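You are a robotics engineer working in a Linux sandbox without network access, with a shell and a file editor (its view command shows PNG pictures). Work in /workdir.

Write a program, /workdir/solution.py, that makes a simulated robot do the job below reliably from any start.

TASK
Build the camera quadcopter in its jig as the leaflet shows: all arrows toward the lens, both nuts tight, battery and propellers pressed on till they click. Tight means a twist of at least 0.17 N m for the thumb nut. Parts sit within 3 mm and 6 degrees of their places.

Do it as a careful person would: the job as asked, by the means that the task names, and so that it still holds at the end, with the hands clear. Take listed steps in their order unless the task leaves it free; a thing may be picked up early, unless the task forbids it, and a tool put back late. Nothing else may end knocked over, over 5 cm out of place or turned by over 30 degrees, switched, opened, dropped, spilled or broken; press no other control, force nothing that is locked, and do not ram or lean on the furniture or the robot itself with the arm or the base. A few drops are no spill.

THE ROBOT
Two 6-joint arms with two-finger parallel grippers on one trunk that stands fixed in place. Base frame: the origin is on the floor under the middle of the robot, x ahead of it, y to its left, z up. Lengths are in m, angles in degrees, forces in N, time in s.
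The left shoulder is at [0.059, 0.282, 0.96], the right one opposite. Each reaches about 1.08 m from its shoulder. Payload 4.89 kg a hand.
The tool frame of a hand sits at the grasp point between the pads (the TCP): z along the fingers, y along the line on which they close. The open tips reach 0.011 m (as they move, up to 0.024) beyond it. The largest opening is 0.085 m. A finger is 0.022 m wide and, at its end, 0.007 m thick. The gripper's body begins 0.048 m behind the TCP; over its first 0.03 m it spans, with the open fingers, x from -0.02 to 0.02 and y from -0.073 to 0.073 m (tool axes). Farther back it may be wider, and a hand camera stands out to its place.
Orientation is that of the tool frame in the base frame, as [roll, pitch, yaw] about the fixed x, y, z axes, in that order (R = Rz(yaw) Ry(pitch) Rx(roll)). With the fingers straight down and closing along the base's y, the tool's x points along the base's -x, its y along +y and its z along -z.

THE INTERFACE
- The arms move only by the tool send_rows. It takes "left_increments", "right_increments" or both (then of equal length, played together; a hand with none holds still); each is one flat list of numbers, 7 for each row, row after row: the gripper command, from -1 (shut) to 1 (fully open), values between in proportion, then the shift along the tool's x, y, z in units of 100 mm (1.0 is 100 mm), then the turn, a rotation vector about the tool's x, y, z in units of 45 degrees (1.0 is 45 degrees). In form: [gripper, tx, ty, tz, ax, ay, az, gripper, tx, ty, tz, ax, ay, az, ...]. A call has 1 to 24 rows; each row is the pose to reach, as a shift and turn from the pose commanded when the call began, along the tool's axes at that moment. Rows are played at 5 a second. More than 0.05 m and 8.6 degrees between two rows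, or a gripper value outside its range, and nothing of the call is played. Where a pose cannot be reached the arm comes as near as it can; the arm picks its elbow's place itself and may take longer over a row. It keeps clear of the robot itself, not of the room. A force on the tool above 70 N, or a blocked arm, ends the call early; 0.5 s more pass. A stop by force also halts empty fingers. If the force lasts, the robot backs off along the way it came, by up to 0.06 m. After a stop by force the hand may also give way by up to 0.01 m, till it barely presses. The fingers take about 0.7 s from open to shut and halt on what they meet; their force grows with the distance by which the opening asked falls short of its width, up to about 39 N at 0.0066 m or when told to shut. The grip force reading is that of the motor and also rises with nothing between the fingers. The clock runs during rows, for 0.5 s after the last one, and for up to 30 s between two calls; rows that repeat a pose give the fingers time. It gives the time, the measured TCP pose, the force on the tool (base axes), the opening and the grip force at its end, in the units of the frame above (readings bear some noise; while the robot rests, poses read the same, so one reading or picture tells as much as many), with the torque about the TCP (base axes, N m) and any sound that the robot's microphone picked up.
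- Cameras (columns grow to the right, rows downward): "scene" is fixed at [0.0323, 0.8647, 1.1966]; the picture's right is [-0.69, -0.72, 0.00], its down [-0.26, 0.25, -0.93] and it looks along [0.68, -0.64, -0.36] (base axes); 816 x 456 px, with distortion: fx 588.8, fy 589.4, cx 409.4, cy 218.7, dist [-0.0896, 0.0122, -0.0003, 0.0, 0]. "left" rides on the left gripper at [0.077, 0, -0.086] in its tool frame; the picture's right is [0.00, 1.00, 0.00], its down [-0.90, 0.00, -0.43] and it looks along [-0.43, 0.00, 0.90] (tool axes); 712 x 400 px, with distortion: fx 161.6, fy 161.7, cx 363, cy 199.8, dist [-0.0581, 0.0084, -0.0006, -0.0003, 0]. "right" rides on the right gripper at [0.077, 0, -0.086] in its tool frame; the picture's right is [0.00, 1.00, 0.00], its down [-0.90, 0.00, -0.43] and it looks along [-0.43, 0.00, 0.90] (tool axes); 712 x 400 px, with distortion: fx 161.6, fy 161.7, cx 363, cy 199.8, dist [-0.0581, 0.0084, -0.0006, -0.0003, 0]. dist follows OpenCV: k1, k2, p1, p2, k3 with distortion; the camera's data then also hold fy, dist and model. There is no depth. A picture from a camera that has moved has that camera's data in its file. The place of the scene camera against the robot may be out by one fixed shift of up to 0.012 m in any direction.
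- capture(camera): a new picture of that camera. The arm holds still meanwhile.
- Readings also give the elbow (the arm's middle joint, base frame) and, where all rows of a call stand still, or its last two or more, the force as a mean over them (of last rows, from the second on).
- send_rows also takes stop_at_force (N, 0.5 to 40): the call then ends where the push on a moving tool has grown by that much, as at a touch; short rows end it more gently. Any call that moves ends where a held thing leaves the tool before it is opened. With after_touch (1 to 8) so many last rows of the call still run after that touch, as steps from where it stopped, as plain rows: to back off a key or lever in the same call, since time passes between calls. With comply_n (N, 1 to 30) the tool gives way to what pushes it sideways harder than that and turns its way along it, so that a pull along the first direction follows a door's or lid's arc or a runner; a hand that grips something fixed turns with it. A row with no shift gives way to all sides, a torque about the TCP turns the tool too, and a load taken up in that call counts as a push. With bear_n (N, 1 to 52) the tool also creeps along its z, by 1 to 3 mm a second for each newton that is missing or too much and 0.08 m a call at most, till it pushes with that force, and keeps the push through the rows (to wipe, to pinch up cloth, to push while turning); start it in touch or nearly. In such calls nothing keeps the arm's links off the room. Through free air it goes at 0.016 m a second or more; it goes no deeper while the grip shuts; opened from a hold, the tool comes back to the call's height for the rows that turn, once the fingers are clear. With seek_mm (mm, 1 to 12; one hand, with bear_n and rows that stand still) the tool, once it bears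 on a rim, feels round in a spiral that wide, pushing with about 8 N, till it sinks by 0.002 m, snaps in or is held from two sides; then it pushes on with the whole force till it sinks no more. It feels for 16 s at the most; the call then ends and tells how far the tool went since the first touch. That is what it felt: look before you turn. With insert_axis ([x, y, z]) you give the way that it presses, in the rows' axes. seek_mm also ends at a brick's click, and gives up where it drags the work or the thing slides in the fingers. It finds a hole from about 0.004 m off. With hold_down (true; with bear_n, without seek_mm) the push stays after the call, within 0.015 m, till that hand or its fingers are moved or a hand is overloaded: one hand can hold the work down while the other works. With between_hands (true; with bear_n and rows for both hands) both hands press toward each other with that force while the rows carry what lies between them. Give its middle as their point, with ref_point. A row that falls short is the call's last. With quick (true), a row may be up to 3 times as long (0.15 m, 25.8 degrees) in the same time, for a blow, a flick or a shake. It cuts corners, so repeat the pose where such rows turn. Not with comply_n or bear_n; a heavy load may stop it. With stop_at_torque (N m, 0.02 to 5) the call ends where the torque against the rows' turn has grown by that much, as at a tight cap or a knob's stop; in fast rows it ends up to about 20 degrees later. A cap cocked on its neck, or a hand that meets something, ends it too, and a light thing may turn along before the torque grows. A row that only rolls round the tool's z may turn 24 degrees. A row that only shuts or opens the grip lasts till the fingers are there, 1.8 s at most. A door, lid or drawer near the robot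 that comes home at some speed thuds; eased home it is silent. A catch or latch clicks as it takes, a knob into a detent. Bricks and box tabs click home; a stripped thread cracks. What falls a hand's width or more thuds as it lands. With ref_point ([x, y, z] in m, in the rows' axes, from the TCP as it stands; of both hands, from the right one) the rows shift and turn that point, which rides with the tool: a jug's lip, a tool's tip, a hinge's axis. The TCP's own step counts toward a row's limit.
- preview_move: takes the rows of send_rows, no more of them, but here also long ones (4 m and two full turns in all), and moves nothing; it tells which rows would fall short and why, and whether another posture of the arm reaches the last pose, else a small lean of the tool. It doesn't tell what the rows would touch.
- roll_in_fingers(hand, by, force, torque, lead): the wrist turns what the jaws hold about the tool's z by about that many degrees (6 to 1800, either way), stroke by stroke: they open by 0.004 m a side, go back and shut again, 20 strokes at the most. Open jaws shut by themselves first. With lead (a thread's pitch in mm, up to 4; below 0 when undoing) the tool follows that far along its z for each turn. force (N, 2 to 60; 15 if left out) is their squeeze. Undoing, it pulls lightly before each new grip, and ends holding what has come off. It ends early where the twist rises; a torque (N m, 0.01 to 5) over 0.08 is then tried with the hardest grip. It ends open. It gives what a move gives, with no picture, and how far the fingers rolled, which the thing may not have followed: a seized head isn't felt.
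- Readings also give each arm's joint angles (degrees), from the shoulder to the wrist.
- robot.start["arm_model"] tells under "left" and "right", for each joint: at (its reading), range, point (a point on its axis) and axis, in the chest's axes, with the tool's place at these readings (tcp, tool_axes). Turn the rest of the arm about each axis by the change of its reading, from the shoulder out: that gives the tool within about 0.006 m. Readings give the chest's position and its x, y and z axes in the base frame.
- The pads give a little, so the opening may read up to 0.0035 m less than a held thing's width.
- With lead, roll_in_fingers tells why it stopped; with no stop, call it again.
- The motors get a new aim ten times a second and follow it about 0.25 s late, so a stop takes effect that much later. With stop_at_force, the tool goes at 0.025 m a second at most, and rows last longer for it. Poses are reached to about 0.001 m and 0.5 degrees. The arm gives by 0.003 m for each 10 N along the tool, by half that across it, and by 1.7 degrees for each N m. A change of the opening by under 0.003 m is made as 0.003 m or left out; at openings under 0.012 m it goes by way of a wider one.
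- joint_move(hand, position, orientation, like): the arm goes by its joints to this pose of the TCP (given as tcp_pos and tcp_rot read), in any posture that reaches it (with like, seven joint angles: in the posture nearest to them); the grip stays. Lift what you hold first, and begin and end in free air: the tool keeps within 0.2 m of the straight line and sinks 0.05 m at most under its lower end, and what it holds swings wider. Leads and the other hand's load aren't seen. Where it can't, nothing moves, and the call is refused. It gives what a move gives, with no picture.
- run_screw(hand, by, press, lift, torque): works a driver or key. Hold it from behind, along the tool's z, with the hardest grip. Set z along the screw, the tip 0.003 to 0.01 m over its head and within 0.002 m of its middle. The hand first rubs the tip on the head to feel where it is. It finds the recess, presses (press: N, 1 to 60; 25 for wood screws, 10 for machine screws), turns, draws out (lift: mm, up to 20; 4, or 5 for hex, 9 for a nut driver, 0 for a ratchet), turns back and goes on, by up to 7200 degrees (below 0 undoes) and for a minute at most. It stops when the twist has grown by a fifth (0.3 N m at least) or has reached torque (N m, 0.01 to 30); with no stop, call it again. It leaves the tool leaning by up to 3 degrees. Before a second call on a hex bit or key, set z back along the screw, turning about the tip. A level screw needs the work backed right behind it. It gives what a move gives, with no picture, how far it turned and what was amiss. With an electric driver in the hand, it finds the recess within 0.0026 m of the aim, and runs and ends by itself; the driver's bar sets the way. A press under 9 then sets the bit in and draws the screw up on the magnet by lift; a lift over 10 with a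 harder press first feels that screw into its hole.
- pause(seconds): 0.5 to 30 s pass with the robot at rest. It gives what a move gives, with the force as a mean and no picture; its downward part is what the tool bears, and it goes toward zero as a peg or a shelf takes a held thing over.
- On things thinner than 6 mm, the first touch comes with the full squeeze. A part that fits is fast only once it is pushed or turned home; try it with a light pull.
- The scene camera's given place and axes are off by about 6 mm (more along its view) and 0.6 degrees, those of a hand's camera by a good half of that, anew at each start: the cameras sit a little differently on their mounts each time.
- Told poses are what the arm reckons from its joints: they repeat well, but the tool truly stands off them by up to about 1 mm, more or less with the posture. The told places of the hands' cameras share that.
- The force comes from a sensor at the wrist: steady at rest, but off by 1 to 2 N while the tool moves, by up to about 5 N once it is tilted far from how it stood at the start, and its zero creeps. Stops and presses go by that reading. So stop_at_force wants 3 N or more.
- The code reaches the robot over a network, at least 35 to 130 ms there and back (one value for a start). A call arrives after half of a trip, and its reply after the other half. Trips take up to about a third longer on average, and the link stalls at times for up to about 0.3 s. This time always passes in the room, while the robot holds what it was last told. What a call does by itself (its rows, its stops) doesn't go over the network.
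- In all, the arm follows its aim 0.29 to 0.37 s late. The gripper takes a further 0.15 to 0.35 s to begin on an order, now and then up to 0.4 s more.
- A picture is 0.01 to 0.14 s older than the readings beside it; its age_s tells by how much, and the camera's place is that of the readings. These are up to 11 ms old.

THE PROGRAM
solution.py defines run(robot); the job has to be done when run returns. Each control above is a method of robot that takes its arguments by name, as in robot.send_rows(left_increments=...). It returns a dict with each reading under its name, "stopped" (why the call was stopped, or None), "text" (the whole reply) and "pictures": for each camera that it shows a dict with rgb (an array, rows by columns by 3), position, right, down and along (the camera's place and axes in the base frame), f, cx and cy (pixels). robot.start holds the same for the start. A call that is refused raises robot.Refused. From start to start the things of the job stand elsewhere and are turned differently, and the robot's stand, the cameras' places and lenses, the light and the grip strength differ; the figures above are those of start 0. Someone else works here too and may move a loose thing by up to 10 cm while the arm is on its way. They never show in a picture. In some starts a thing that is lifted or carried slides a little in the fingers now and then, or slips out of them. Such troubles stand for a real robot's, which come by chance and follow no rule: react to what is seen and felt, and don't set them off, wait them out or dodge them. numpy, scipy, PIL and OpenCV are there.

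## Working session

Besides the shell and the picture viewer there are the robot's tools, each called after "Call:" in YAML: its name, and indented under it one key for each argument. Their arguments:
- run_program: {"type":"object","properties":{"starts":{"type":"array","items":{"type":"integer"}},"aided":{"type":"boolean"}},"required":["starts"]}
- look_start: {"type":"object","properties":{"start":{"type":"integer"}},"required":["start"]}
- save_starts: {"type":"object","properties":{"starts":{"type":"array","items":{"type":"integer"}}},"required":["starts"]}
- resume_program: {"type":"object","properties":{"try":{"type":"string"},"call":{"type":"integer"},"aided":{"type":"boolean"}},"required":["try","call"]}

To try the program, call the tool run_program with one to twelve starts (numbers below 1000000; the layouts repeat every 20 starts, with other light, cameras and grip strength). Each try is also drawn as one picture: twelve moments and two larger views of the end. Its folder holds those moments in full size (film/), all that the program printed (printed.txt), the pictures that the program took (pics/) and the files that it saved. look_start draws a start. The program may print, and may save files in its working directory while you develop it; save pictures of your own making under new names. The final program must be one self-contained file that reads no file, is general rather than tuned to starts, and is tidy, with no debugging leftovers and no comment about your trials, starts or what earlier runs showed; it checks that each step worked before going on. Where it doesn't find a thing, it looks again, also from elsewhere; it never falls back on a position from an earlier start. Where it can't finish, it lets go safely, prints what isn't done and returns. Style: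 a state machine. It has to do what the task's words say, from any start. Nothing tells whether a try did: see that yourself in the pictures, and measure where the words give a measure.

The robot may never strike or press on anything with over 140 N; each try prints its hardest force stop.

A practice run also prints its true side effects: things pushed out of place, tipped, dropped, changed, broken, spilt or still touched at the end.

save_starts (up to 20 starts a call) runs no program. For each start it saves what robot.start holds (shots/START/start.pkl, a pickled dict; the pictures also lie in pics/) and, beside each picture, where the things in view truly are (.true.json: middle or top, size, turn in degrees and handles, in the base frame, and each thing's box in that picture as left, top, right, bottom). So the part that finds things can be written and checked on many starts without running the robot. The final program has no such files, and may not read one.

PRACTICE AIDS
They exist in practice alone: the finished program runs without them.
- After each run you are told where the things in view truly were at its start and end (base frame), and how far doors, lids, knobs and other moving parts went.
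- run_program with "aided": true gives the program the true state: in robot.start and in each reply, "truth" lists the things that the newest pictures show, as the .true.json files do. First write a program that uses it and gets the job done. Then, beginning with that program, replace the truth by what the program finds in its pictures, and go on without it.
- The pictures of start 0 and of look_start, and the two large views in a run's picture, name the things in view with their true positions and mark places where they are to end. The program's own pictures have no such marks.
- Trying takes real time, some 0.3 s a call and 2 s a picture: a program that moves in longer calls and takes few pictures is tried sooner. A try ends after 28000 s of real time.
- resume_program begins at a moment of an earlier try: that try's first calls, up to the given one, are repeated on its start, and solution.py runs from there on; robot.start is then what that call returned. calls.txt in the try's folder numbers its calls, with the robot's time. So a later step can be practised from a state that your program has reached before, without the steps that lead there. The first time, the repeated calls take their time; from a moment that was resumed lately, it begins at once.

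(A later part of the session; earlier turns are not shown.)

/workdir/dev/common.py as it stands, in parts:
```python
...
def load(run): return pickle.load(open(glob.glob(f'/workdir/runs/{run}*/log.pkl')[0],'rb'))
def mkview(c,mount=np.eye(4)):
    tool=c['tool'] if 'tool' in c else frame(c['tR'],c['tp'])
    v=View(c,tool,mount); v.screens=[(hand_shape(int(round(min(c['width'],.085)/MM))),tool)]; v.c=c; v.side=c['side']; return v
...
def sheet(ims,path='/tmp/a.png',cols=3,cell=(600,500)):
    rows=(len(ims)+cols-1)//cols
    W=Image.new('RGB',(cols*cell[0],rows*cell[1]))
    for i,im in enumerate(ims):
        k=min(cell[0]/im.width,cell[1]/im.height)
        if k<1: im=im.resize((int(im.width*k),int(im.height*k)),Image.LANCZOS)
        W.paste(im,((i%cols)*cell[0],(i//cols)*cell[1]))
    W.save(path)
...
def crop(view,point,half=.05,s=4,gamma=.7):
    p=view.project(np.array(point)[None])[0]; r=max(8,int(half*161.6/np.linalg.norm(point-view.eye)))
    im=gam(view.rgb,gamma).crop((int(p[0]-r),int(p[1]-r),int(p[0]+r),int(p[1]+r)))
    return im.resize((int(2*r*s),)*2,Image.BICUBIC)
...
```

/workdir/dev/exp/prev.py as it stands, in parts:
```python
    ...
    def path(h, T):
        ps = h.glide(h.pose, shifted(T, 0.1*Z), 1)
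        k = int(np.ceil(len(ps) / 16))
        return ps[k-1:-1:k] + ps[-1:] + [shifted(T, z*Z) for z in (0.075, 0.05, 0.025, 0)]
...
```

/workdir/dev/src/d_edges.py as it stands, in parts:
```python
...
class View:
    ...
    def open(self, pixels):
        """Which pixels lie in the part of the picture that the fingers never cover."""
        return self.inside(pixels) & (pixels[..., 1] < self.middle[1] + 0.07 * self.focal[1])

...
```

```bash
cd /workdir && cat dev/src/e_search.py && grep -n "rummage\|== search\|== choose" runs/044_start206/log.txt | sed -n 1,30p | cut -c1-200
```

```text
from c_models import *  # DEV
from d_edges import *  # DEV


# ---------------------------------------------------------------- finding things on the table

SURE, PLAUSIBLE, DOUBTFUL, FAINT = 0.55, 0.42, 0.3, 0.25


class Plan:
    """Maps, as from straight above, of how likely each colour is at some height over the table."""

    def __init__(self, views, centre, half, step=2.5 * MM):
        self.views, self.step, self.level = views, step, centre[2]
        self.grid = plan_grid(centre, half, step)
        self.shape = self.grid.shape[:2]
        self.layers = {}

    def sightings(self, millimetres):
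        """For each view: the cells it sees at this height, their tints, and how well it sees them."""
        for view in self.views:
            drop = view.eye[2] - self.level - millimetres * MM
            aside = (self.grid[..., 0] - view.eye[0]) ** 2 + (self.grid[..., 1] - view.eye[1]) ** 2
            cells = np.flatnonzero(aside < (1.7 * drop) ** 2)
            pixels = view.project(self.grid.reshape(-1, 3)[cells] + millimetres * MM * Z)
            seen = view.open(pixels)
            cells = cells[seen]
            yield cells, view.tint_at(pixels[seen]), (1 + aside.ravel()[cells] / drop ** 2) ** -4 / drop

    def layer(self, colour, millimetres):
        if millimetres not in self.layers:
            totals, weights = np.zeros((len(CHANCES), np.prod(self.shape)), np.float32), np.full(np.prod(self.shape), 1e-3)
            for cells, tints, weight in self.sightings(millimetres):
                weights[cells] += weight
                for total, chance in zip(totals, CHANCES.values()):
                    total[cells] += np.sqrt(chance[tints].clip(0)) * weight
            self.layers[millimetres] = {name: np.square(total / weights).astype(np.float16) for name, total in zip(CHANCES, totals)}
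        return self.layers[millimetres]["laden" if colour == "pink" else colour].reshape(self.shape).astype(np.float32)

    def tabletop(self):
        """The hull of the largest patch that has the table's colour."""
        patches = ndimage.label(ndimage.binary_opening(self.layer("table", 0) > 0.6, iterations=2))[0]
        return ConvexHull(self.grid[patches == 1 + np.bincount(patches.ravel())[1:].argmax()][:, :2])

    def clues(self, kind, known, rim):
        """A few spots, apart from the known things and from one another, that show most of a kind's colours."""
        seen = sum(len(points) * np.max([self.layer(colour, height) for height in (0, 6, 12, 18)], axis=0)
                   for colour, points in kind.model.patches.items() if colour not in ("hole", "metal"))
        taken = cKDTree(np.vstack([thing.skin for thing in known])[:, :2]).query(self.grid[..., :2], distance_upper_bound=7 * MM)[0] < 1
        seen = ndimage.gaussian_filter(seen * ~taken * (inset(rim, self.grid) > 5 * MM), kind.model.radius / 3 / self.step)
        spots = []
        for _ in range(4):
            spots.append(self.grid.reshape(-1, 3)[seen.argmax()])
            seen[np.linalg.norm(self.grid - spots[-1], axis=2) < 0.1] = 0
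        return spots

    def peaks(self, kind, lift, count):
        """The poses at which a kind, upright and lift millimetres over the table, matches best."""
        pose, layers = stencil(kind.model, self.step)
        size, turns = len(layers[0][2]), int(np.radians(kind.period) * kind.model.radius / (2 * self.step))
        best, best_yaw = np.zeros(self.shape, np.float32), np.zeros(self.shape)
        for yaw in np.linspace(0, kind.period, max(1, turns), endpoint=False):
            spin = cv2.getRotationMatrix2D((size // 2, size // 2), -yaw, 1)
            match = sum(cv2.filter2D(self.layer(colour, 6 * round((height + lift) / 6)), -1,
                                     cv2.warpAffine(mask, spin, (size, size)), borderType=cv2.BORDER_CONSTANT)
                        for colour, height, mask in layers)
            better = match > best
            best[better], best_yaw[better] = match[better], yaw
        tops = np.argwhere((best == ndimage.maximum_filter(best, 5)) & (best > 0.12))
        tops = sorted(map(tuple, tops), key=lambda cell: -best[cell])[:count]
        return [frame(turn(Z, best_yaw[cell]), self.grid[cell] + lift * MM * Z) @ pose for cell in tops]


def plan_grid(centre, half, step):
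    """A grid of level points: rows run along y, columns along x."""
    xs, ys = (np.arange(-np.ceil(h / step), np.ceil(h / step) + 1) * step for h in np.ones(2) * half)
    return np.stack([*np.meshgrid(xs, ys), np.zeros((len(ys), len(xs)))], -1) + centre


def lying(model, rotation):
    """The pose of a model turned so, centred over the origin and standing on z = 0."""
    corners = model.vertices @ rotation.T
    return frame(rotation, np.r_[-(rotation @ model.centre)[:2], -corners[:, 2].min()])


@functools.lru_cache(maxsize=None)
def stencil(model, step):
    """The model's look from above: for each colour its height and a mask that favours it and shuns its rim."""
    pose = lying(model, np.eye(3))
    grid = plan_grid(np.zeros(3), model.radius + 8 * MM, step)
    fine = cv2.resize(grid, None, fx=3, fy=3)
    eye = 5 * Z
    depth, which, face = model.cast(apply(inverse(pose), eye), unit(fine - eye).reshape(-1, 3) @ pose[:3, :3])
    colours = model.colours(which, face).reshape(fine.shape[:2])
    layers = []
    for colour in set(colours.ravel()) - {""}:
        patch = colours == colour
        away = ndimage.distance_transform_edt(~patch) * step / 3
        rim = (away > 1.5 * MM) & (away < 6 * MM)
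        mask = cv2.resize((patch / patch.sum() - 0.7 * rim / rim.sum()).astype(np.float32), grid.shape[:2], interpolation=cv2.INTER_AREA)
        layers.append((colour, (eye[2] - np.median(depth[patch.ravel()])) / MM, 9 * mask, np.sqrt(patch.sum())))
    layers = [layer for layer in layers if layer[3] > 0.2 * max(other[3] for other in layers)]
    total = sum(layer[3] for layer in layers)
    return pose, [(colour, height, mask * np.float32(share / total)) for colour, height, mask, share in layers]


def best_views(views, point, count):
    """The views that show a point best."""
    shown = [view for view in views if view.open(view.project(point)) and view.inside(view.project(point), 15)]
    return sorted(shown, key=lambda view: np.linalg.norm((view.eye - point) * [1.3, 1.3, 1]))[:count]


def quality(outlines):
    """How well a fitted model agrees with the pictures, in its edges and in its colours."""
    alike = sum(o.trust @ o.likeness(o.pixels - 1.5 * o.normal, o.pixels + 1.5 * o.normal) for o in outlines)
    return float(np.sqrt(support(outlines, 0.9) * alike / (sum(o.trust.sum() for o in outlines) + 5)))


def inset(rim, points):
    """How far inside a convex outline, given by its sides' equations, the points lie."""
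    return -(points[..., :2] @ rim[:, :2].T + rim[:, 2]).max(-1)


def neighbours(thing, others):
    return [other for other in others if other is not thing
            and np.linalg.norm(other.centre - thing.centre) < other.model.radius + thing.model.radius + 0.03]


def screens_near(thing, others):
    """Those of the others that may stand between a camera and the thing, as (model, pose) pairs."""
    return [(other.model, other.pose) for other in neighbours(thing, others)]


def overlap(thing, others):
    """The share of a thing that lies inside any of the others."""
    core = apply(thing.pose, thing.model.core)
    gaps = [other.gap(core) for other in neighbours(thing, others)]
    return float(np.mean(np.min(gaps, axis=0) < 0)) if gaps else 0.0


def levelled(model, pose, table):
    """The nearest pose in which a model stands upright on the table, if that is near."""
    level = frame(align(pose[:3, 2], Z) @ pose[:3, :3])
    level = shifted(level, apply(pose, model.centre) - apply(level, model.centre))
    level[2, 3] = table
    return [level] * int(np.abs(apply(pose, model.vertices) - apply(level, model.vertices)).max() < 4 * MM)


def hover(thing, others, table):
    """How far a thing is from resting on the table or on any of the others; below zero if it is sunk into them."""
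    return min([thing.skin[:, 2].min() - table] + [other.gap(thing.skin).min() for other in neighbours(thing, others)])


def grounded(thing, others, table):
    """The thing, set onto what lies under it if it was fitted a little too high or too low."""
    gap = hover(thing, others, table)
    if abs(gap) < 3 * MM and abs(thing.skin[:, 2].min() - table) > 0.1 * MM:
        thing.pose = shifted(thing.pose, -gap * Z)
    return thing


def refine(thing, views, others, table, reaches=(9, 7, 5, 3, 2), stride=2):
    """Fit a thing to the views; one that stands level on the table is held to that."""
    model, screens, guess = thing.model, screens_near(thing, others), thing.pose
    pose, outlines = fit(model, guess, views, reaches, (10 * MM, 15), screens, stride)
    thing.pose, thing.quality = min((pose @ end for end in thing.kind.ends), key=tilt), quality(outlines)
    propped = any(other.gap(thing.skin).min() < 1.5 * MM for other in neighbours(thing, others))
    trials = ([(level, reaches[-2:], 0.88 if propped else 0.7) for level in levelled(model, thing.pose, table)]
              or [(level, reaches, 1.0) for level in levelled(model, guess, table)])
    for level, reaches, share in trials:
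        pose, outlines = fit(model, level, views, reaches, ((0.01, 0.01, 1e-5), (0.01, 0.01, 15)), screens, stride)
        if quality(outlines) > share * thing.quality:
            thing.pose, thing.quality = pose, quality(outlines)
    return thing


def seeds(kind, plan, known, rim):
    """Poses at which a kind might stand, the likeliest first: on the table, then higher up."""
    for lift in (0, 7, 14):
        poses = plan.peaks(kind, lift, 60)
        centres = np.reshape([apply(pose, kind.model.centre) for pose in poses], (-1, 3))
        free = np.min([other.gap(centres) for other in known], axis=0) > (kind not in TRAYS) * 2.5 * MM
        yield from list(itertools.compress(poses, free & (inset(rim, centres) > 3 * MM)))[:kind.count + (3 if lift else 8)]


def search(kind, wanted, plan, known, rim):
    """The best matches for a kind in the plan, wanted at the most, that take no known thing's place."""
    found = []
    for seed in seeds(kind, plan, known, rim):
        centre = apply(seed, kind.model.centre)
        if any(thing.quality > SURE and np.linalg.norm((thing.centre - centre)[:2]) < 12 * MM for thing in found):
            continue
        views = best_views(plan.views, centre, 5)
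        tried = [grounded(refine(Thing(kind.model, seed @ lookalike, kind), views, known, plan.level), known, plan.level)
                 for lookalike in kind.lookalikes if views]
        ranked = found + [thing for thing in tried if thing.quality > DOUBTFUL and overlap(thing, known) < 0.15]
        found = []
        for thing in sorted(ranked, key=lambda thing: -thing.quality):
            if overlap(thing, found) < 0.1 and all(np.linalg.norm(other.centre - thing.centre) > 11 * MM for other in found):
                found.append(thing)
        if sum(thing.quality > SURE for thing in found) >= wanted:
            break
    return found[:wanted]
15:== choose t=104 call=79 cpu=25
18:rummage thumb nut [(2.69, 0.63, 302, 45), (2.67, 0.63, 301, 45), (2.66, 0.59, 301, 45), (2.64, 0.55, 302, 43)]
20:== choose t=131 call=89 cpu=28
28:== choose t=144 call=96 cpu=29
39:rummage motor arm [(1.87, 0.33, 419, 124), (0.95, 0.32, 299, 24), (0.92, 0.33, 378, 161)]
40:== choose t=175 call=116 cpu=38
43:rummage motor arm [(2.22, 0.36, 436, 57), (1.11, 0.32, 429, 127)]
44:== choose t=206 call=134 cpu=52
47:rummage motor arm [(2.42, 0.34, 502, 57), (1.94, 0.32, 489, 58), (1.74, 0.3, 545, 137), (1.65, 0.32, 515, 117)]
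49:== choose t=222 call=144 cpu=58
55:== choose t=243 call=150 cpu=67
65:== choose t=266 call=160 cpu=69
68:rummage motor arm [(2.78, 0.64, 1182, 0), (2.78, 0.64, 1182, 0), (2.78, 0.64, 1182, 0), (2.78, 0.64, 1182, 0)]
70:== choose t=277 call=170 cpu=74
78:== choose t=286 call=174 cpu=75
95:== choose t=312 call=191 cpu=77
101:== choose t=326 call=198 cpu=78
112:== choose t=361 call=219 cpu=86
114:== search t=361 call=219 cpu=86
150:== choose t=412 call=263 cpu=96
156:== choose t=444 call=285 cpu=101
158:== search t=444 call=285 cpu=101
197:rummage motor arm [(1.93, 0.41, 436, 52), (1.82, 0.42, 412, 52), (1.41, 0.38, 385, 52), (1.13, 0.35, 363, 52)]
199:== choose t=538 call=352 cpu=122
202:== choose t=572 call=372 cpu=130
204:== search t=572 call=372 cpu=130
243:rummage motor arm [(2.43, 0.42, 680, 44), (2.31, 0.39, 670, 37), (1.34, 0.37, 617, 39), (0.35, 0.38, 433, 41)]
245:== choose t=653 call=430 cpu=149
248:rummage motor arm [(2.27, 0.32, 529, 48), (-1.08, 0.32, 328, 57)]
250:== choose t=670 call=435 cpu=153
```

```bash
cd /workdir && ls dev/*.py && cat dev/common.py && cat dev/t_why.py | head -50; ls runs/044_start206 | head -40
```

```text
dev/batt.py
dev/build.py
dev/calib0.py
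dev/common.py
dev/detect.py
dev/edit.py
dev/fake.py
dev/final_1145.py
dev/jigs.py
dev/labels.py
dev/lint.py
dev/m_jig.py
dev/m_jig2.py
dev/m_jig3.py
dev/m_parts.py
dev/m_pins.py
dev/ortho.py
dev/settle.py
dev/shape.py
dev/shown.py
dev/sum.py
dev/t_cal.py
dev/t_draw.py
dev/t_drop.py
dev/t_fit.py
dev/t_fuzz.py
dev/t_plan.py
dev/t_room.py
dev/t_rum.py
dev/t_rum_all.py
dev/t_rum_one.py
dev/t_survey.py
dev/t_swing.py
dev/t_turn.py
dev/t_why.py
dev/util.py
dev/xarm.py
import sys,pickle,glob,json,time; sys.path[:0]=['/workdir/dev','/workdir/dev/src']
from d_edges import *
from PIL import Image, ImageDraw
np.set_printoptions(precision=3,suppress=True,linewidth=200)
def load(run): return pickle.load(open(glob.glob(f'/workdir/runs/{run}*/log.pkl')[0],'rb'))
def mkview(c,mount=np.eye(4)):
    tool=c['tool'] if 'tool' in c else frame(c['tR'],c['tp'])
    v=View(c,tool,mount); v.screens=[(hand_shape(int(round(min(c['width'],.085)/MM))),tool)]; v.c=c; v.side=c['side']; return v
def gam(a,g=.7): return Image.fromarray((255*(np.clip(a,0,255)/255)**g).astype('u1'))
def sheet(ims,path='/tmp/a.png',cols=3,cell=(600,500)):
    rows=(len(ims)+cols-1)//cols
    W=Image.new('RGB',(cols*cell[0],rows*cell[1]))
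    for i,im in enumerate(ims):
        k=min(cell[0]/im.width,cell[1]/im.height)
        if k<1: im=im.resize((int(im.width*k),int(im.height*k)),Image.LANCZOS)
        W.paste(im,((i%cols)*cell[0],(i//cols)*cell[1]))
    W.save(path)
def overlay(view,outs,s=5,box=None,pad=12,gamma=0.7):
    px=np.vstack([o.pixels for o in outs])
    if box is None:
        if not len(px): return Image.new('RGB',(10,10))
        lo=np.maximum(px.min(0)-pad,0).astype(int);hi=np.minimum(px.max(0)+pad,view.size).astype(int)
    else: lo,hi=np.array(box[:2]),np.array(box[2:])
    im=gam(view.rgb[lo[1]:hi[1],lo[0]:hi[0]],gamma).resize(tuple(((hi-lo)*s).astype(int)),Image.BICUBIC)
    d=ImageDraw.Draw(im)
    for o in outs:
        for p,n,f,w in zip(o.pixels,o.normal,o.offset,o.weight):
            a=(p-lo+.5)*s;b=(p+n*f-lo+.5)*s
            if w>0.1: d.line([*a,*b],fill='red')
            d.rectangle([a[0]-.5,a[1]-.5,a[0]+.5,a[1]+.5],fill='cyan' if w>0.1 else 'magenta')
    return im
def crop(view,point,half=.05,s=4,gamma=.7):
    p=view.project(np.array(point)[None])[0]; r=max(8,int(half*161.6/np.linalg.norm(point-view.eye)))
    im=gam(view.rgb,gamma).crop((int(p[0]-r),int(p[1]-r),int(p[0]+r),int(p[1]+r)))
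    return im.resize((int(2*r*s),)*2,Image.BICUBIC)
def euler(T): return np.r_[T[:3,3]*1000,Rotation.from_matrix(T[:3,:3]).as_euler('xyz',degrees=True)].round(2)
def survey(run,tags=('calib','survey')):
    d=glob.glob(f'/workdir/runs/{run}*/')[0]; info=pickle.load(open(d+'info.pkl','rb'))
    V=[mkview(c,info[c['side']][1]) for c in load(run) if c['tag'][0] in tags]
    return V,info['left'][0]
def truth(layout):
    out=[]
    for f in glob.glob(f'/workdir/shots/{layout%20}/pics/*.true.json'):
        for t in json.load(open(f))['things']:
            if not any(t['name']==u['name'] and t['centre']==u['centre'] for u in out): out.append(t)
    return out
def orth(v,T,xr,yr,z,s):
    xs=np.arange(xr[0],xr[1],1/s); ys=np.arange(yr[1],yr[0],-1/s)
    P=apply(T,np.stack([*np.meshgrid(xs,ys),np.full((len(ys),len(xs)),z)],-1)*MM)
    return cv2.remap(v.rgb,v.project(P).astype('f4'),None,cv2.INTER_CUBIC),P
def ticks(im,xr,yr,s,step):
    d=ImageDraw.Draw(im)
    for x in range(int(np.ceil(xr[0]/step))*step,int(xr[1]),step):
        d.text(((x-xr[0])*s+2,0),str(x),fill='yellow')
        for y in range(int(np.ceil(yr[0]/step))*step,int(yr[1]),step):
            u,v=(x-xr[0])*s,(yr[1]-y)*s
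            d.line([u-2,v,u+2,v],fill='cyan');d.line([u,v-2,u,v+2],fill='cyan')
    for y in range(int(np.ceil(yr[0]/step))*step,int(yr[1]),step): d.text((0,(yr[1]-y)*s-10),str(y),fill='yellow')
    return im
def mosaic(V,T,xr,yr,z,s):
    best=None
    for v in V:
        im,P=orth(v,T,xr,yr,z,s); px=v.project(P)
        d=np.linalg.norm((P-v.eye)[...,:2],axis=-1)+10*(~v.inside(px,2)|(px[...,1]>215))
        if best is None: best,out=d,im
        else: m=d<best; best[m]=d[m]; out[m]=im[m]
    return out
"""t_why.py files : 3D-ish picture and reasons for stuck states"""
from t_drop import *
def render(w,centre,marks,az,el=45,span=.2,size=440):
    R=turn(Z,az)@turn(Y,el); fwd=R[:,0]; im=Image.new('RGB',(size,size),(200,180,140))
    u,v=np.meshgrid(np.linspace(1,-1,size//2),np.linspace(1,-1,size//2)); eye=centre-fwd*.7
    rays=unit(fwd*.7+span*.6*(u.reshape(-1,1)*R[:,1]+v.reshape(-1,1)*R[:,2])); D=(eye[2]-w.table)/-rays[:,2]; C=np.tile([200.,180,140],(len(rays),1))
    RGB=dict(grey=(150,150,160),dark=(60,60,60),white=(240,240,240),metal=(200,200,210),pink=(230,140,170),hole=(0,0,0),red=(200,30,30),purple=(110,40,170),blue=(40,80,180),yellow=(220,180,30),green=(40,170,60),orange=(240,120,30))
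    for t in w.things():
        if t.model is LEAFLET and (t.centre-centre)@fwd<0: continue
        d,which,face=t.model.cast(apply(inverse(t.pose),eye),rays@t.pose[:3,:3]); m=d<D; D[m]=d[m]
        C[m]=np.array([RGB[c] for c in t.model.colours(which,face)[m]]).reshape(-1,3)*(1-.25*(face[m]==0))[:,None]
    D=D.reshape(u.shape); e=np.hypot(*np.gradient(D))>.004
    return Image.fromarray((C.reshape(*u.shape,3)*(1-.5*e[...,None])).astype('u1')).resize((size,size),Image.BILINEAR)
if __name__=='__main__':
    ims=[]
    for f in sys.argv[1:]:
        f=f if f.endswith('pkl') else f'/tmp/dr/start{f}.pkl'
        w,P=from_ck(f); w0=mkworld(int(f.split('start')[1].split('/')[0])%20); kinds={s.kind for s in P.due()}
        parts=[t for t in w.loose if t.kind in kinds]
        part=max(parts,key=lambda t:min(np.abs(t.pose-o.pose).max() for o in w0.loose))
        print(f,part.kind.name,(part.centre/MM).round(),'jig',(w.jig.pose[:3,3]/MM).round(),round(tilt(part.pose)))
        for az in (0,):
            im=render(w,part.centre,[part],az+20); ImageDraw.Draw(im).text((2,2),f[8:]+' '+part.kind.name,fill='blue'); ims.append(im)
    sheet(ims,cols=4,cell=(440,440))
calls.txt
ck116.pkl
ck134.pkl
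ck144.pkl
ck160.pkl
ck170.pkl
ck191.pkl
ck219.pkl
ck263.pkl
ck285.pkl
ck352.pkl
ck372.pkl
ck430.pkl
ck435.pkl
ck461.pkl
ck478.pkl
ck516.pkl
ck529.pkl
ck565.pkl
ck597.pkl
ck618.pkl
ck639.pkl
ck660.pkl
ck79.pkl
ck89.pkl
film
film.png
log.pkl
log.txt
pics
printed.txt
shown.pkl
solution.py
```

```bash
cd /workdir && cat dev/t_rum_one.py dev/t_rum_all.py dev/t_rum.py | head -120; cat dev/t_drop.py | head -60
```

```text
from t_rum import *
import re
ims=[]
for arg in sys.argv[1:]:
    run,g,k=arg.split(':'); g=int(g); k=int(k); R=load(run); cks=sorted(int(re.findall(r'ck(\d+)',f)[0]) for f in glob.glob(f'/workdir/runs/{run}*/ck*.pkl'))
    ck,jig,fx,se,lo=next(s for s in (state(run,n) for n in cks) if len(s[3])==k); part=se[-1]; V=views(R,[g,g+1],jig.pose)
    known=[t for t in [jig]+fx+se+lo if t is not part]
    r=Rummage(part.kind,V,known,np.r_[part.centre[:2],jig.pose[2,3]],part.model.radius+.03,ck['rim']); b=r.best()
    t=refine(Thing(part.model,part.pose,part.kind),V,known,jig.pose[2,3],(6,4,3,2,1.5))
    print(arg,part.kind.name,'true: q',t.quality,r.weigh(t,V),overlap(t,known),'match',r.match(r.volume,part.pose[None,:3,:3],part.centre[None]))
    P=r.poses(); print(' matches',np.round([r.match(r.volume,p[None,:3,:3],apply(p,part.model.centre)[None])[0] for p in P[14:22]],2),[round(np.linalg.norm(apply(p,part.model.centre)-part.centre)*1e3) for p in P[14:22]])
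    ims+=pics(V,t,known,1)
    s=r.surprises[V[0]]; g=max(s.gains.items(),key=lambda kv:len(part.model.patches[kv[0]]))[1].reshape(s.shape)
    ims.append(Image.fromarray((127+127*g).astype('u1')).resize((g.shape[1]*2,g.shape[0]*2)))
sheet(ims,cols=4,cell=(450,450))
from t_rum import *
import re
for run in sys.argv[1:]:
    R=load(run); cks=sorted(int(re.findall(r'ck(\d+)',f)[0]) for f in glob.glob(f'/workdir/runs/{run}*/ck*.pkl'))
    S=[state(run,n) for n in cks]; k=0; txt=run
    for tag,g in itertools.groupby(range(len(R)),lambda i:tuple(R[i]['tag'])):
        g=list(g)[:3]
        if tag[0] not in('verify','inspect'): continue
        kind=KINDS[tag[1]]; V=views(R,g,S[0][1].pose); eye=np.mean([v.eye for v in V],0)
        if tag[0]=='verify':
            st=next((s for s in S if len(s[3])==k+1),None)
            if not st or st[3][-1].kind is not kind: continue
            k+=1; part=st[3][-1]
        else:
            c=[(np.linalg.norm((t.centre-eye)[:2]),i,j) for i,s in enumerate(S) if len(s[3])==k for j,t in enumerate(s[4]) if t.kind is kind]
            if not c: continue
            _,i,j=min(c); st=S[i]; part=st[4][j]
        ck,jig,fx,se,lo=st; known=[t for t in [jig]+fx+se+lo if t is not part]
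        r=Rummage(kind,V,known,np.r_[part.centre[:2],jig.pose[2,3]],part.model.radius+.03,ck['rim']); b=r.best(up=-Z if kind is not SLEEVE else Z)
        if not b: txt+=f' | {g[0]}{tag[0][0]}:{kind.name[:6]} NONE'; continue
        def ang(t): return angle_between(t.pose[:3,2],part.pose[:3,2]) if not kind.period else min(np.degrees(np.linalg.norm(difference(t.pose@w,part.pose)[3:])) for w in kind.twins)
        ok=lambda t: ang(t)<20 and np.linalg.norm(t.centre-part.centre)<.006
        good=max([m for m,c,t in r.tried if ok(t)],default=0); bad=max([m for m,c,t in r.tried if not ok(t)],default=0)
        if good-bad<.15: txt+=f' | {g[0]}{tag[0][0]}:{kind.name[:8]} {good:.2f}/{bad:.2f} a{ang(next(t for m,c,t in r.tried if not ok(t))):.0f}'
        else: txt+='.'
    print(txt,flush=True)
"""t_rum.py RUN CK KINDPREFIX a-b [x y half] : rummage on recorded pictures"""
import sys; sys.path[:0]=['/workdir/dev']
from common import *
from f_jig import *
import d_edges
cv2.setNumThreads(1)
KINDS={k.name:k for k in TRAYS+PARTS}
def state(run,n):
    ck=pickle.load(open(glob.glob(f'/workdir/runs/{run}*/ck{n}.pkl')[0],'rb'))
    un=lambda L:[Thing(KINDS[n].model if n in KINDS else LEAFLET,T,KINDS.get(n)) for n,T,q in L]
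    return ck,Thing(JIG,ck['jig']),un(ck['fixtures']),un(ck['seated']),un(ck['loose'])
def views(R,nums,J):
    V=[mkview(R[i],R[i]['mount']).balance(J) for i in nums]
    for v,i in zip(V,nums): v.number=i
    return V
def pics(V,t,known,n=4):
    out=[]
    for v in best_views(V,t.centre,n):
        im=overlay(v,[Outline(v,t.model,t.pose,screens_near(t,known)).measure(2)],max(2,min(8,.25/t.model.radius))); out.append(im)
    return out+[Image.new('RGB',(9,9))]*(n-len(out))
if __name__=='__main__':
    run,n,name,rng=sys.argv[1:5]; R=load(run); ck,jig,fx,se,lo=state(run,n)
    kind=next(k for k in PARTS if k.name.startswith(name)); a,b=map(int,rng.split('-'))
    V=views(R,range(a,b+1),jig.pose)
    c=np.r_[np.mean([v.eye for v in V],0)[:2],jig.pose[2,3]]; half=.17
    if len(sys.argv)>5: c[:2]=list(map(float,sys.argv[5:7])); half=float(sys.argv[7])
    same=[t for t in lo if t.kind is kind]
    if len(same)==kind.count-sum(t.kind is kind for t in se): lo.remove(min(same,key=lambda t:np.linalg.norm(t.centre-c)))
    known=[jig]+fx+se+lo
    t=time.time(); r=Rummage(kind,V,known,c,half,ck['rim']); t1=time.time(); best=r.best(); print('%.1f %.1f s'%(t1-t,time.time()-t1))
    for m,cr,th in r.tried[:6]: print('%.2f q%.2f c%.0f e%.0f g%.1f'%(m,th.quality,cr[0]*1e6,cr[1],cr[2]*1e3),th.centre,euler(inverse(jig.pose)@th.pose),'tilt %.0f'%tilt(th.pose))
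    sheet(sum([pics(V,th,known) for m,cr,th in r.tried[:2]],[]),cols=4,cell=(400,400))
"""t_drop.py files... : plan from dropped states till the stage is done"""
from settle import *
def stage(w,P):
    txt='';eff=0;worst=0; st=P.due()[0].stage
    while P.due() and P.due()[0].stage==st:
        eff+=1; t1=time.time(); m=P.next_move(); worst=max(worst,time.time()-t1)
        if not m or eff>12: return True,worst,txt+(' LOOP' if m else ' NONE')
        t0=tilt(m.part.pose); name=m.part.kind.name[:3]; m.part.pose=m.leaving.pose
        if m.taking.grip in DRAGS:
            T=settle(w,m.part,shifted(m.part.pose,MM*Z)); m.part.pose=min((T@e for e in m.part.kind.ends),key=tilt); txt+=f' <{name}{t0:.0f}>{tilt(m.part.pose):.0f} lean{180-tilt(m.taking.tool):.0f}>'; continue
        if m.step: w.loose.remove(m.part); w.seated.append(m.part); m.step.part=m.part; eff=0; txt+=f' {name}{t0:.0f}' if t0>3 else ''; continue
        R=m.leaving.pose[:3,:3]; R=align(R@m.part.model.settled(-R[2]),-Z)@R
        m.part.pose=shifted(lying(m.part.model,R),np.r_[m.part.centre[:2],w.table])
        m.part.pose=min((m.part.pose@e for e in m.part.kind.ends),key=tilt)
        txt+=f' [{name}{t0:.0f}>{tilt(m.part.pose):.0f}]'
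    return False,worst,txt
import signal,os
def _h(*a): raise TimeoutError
signal.signal(signal.SIGALRM,_h); LIMIT=int(os.environ.get('LIMIT',40))
if __name__=='__main__':
    for f in sys.argv[1:]:
        w,P=from_ck(f); P.FRESH=0; kind=P.due()[0].kind.name[:3]; t=time.time()
        signal.alarm(LIMIT)
        try: bad,worst,txt=stage(w,P)
        except TimeoutError: bad,worst,txt=True,0,'SLOW'
        signal.alarm(0); print('BAD' if bad else 'ok',f,kind,f'{time.time()-t:.0f}s/{worst:.0f}',txt,flush=True)
```

```bash
cd /workdir && cat > /tmp/v1.py <<'EOF'
import sys; sys.path[:0]=['/workdir/dev']
from common import *
R=load('044_start206')
idx=[i for i,c in enumerate(R) if c['tag'][0]=='recover']
print(idx,[ (i,R[i]['tag']) for i in idx[:12]])
ck=pickle.load(open('/workdir/runs/044_start206/ck219.pkl','rb'))
ims=[]
for i in idx[:8]:
    v=mkview(R[i],R[i]['mount']); ims.append(crop(v,ck['jig'][:3,3]+[0,0,.02],.15,3).resize((450,450)))
sheet(ims,cols=4,cell=(450,450))
EOF
python /tmp/v1.py
```

```text
[40, 41, 42, 43, 78, 79, 80, 81, 192, 193, 194, 195] [(40, ['recover', 'motor arm']), (41, ['recover', 'motor arm']), (42, ['recover', 'motor arm']), (43, ['recover', 'motor arm']), (78, ['recover', 'motor arm']), (79, ['recover', 'motor arm']), (80, ['recover', 'motor arm']), (81, ['recover', 'motor arm']), (192, ['recover', 'motor arm']), (193, ['recover', 'motor arm']), (194, ['recover', 'motor arm']), (195, ['recover', 'motor arm'])]
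```

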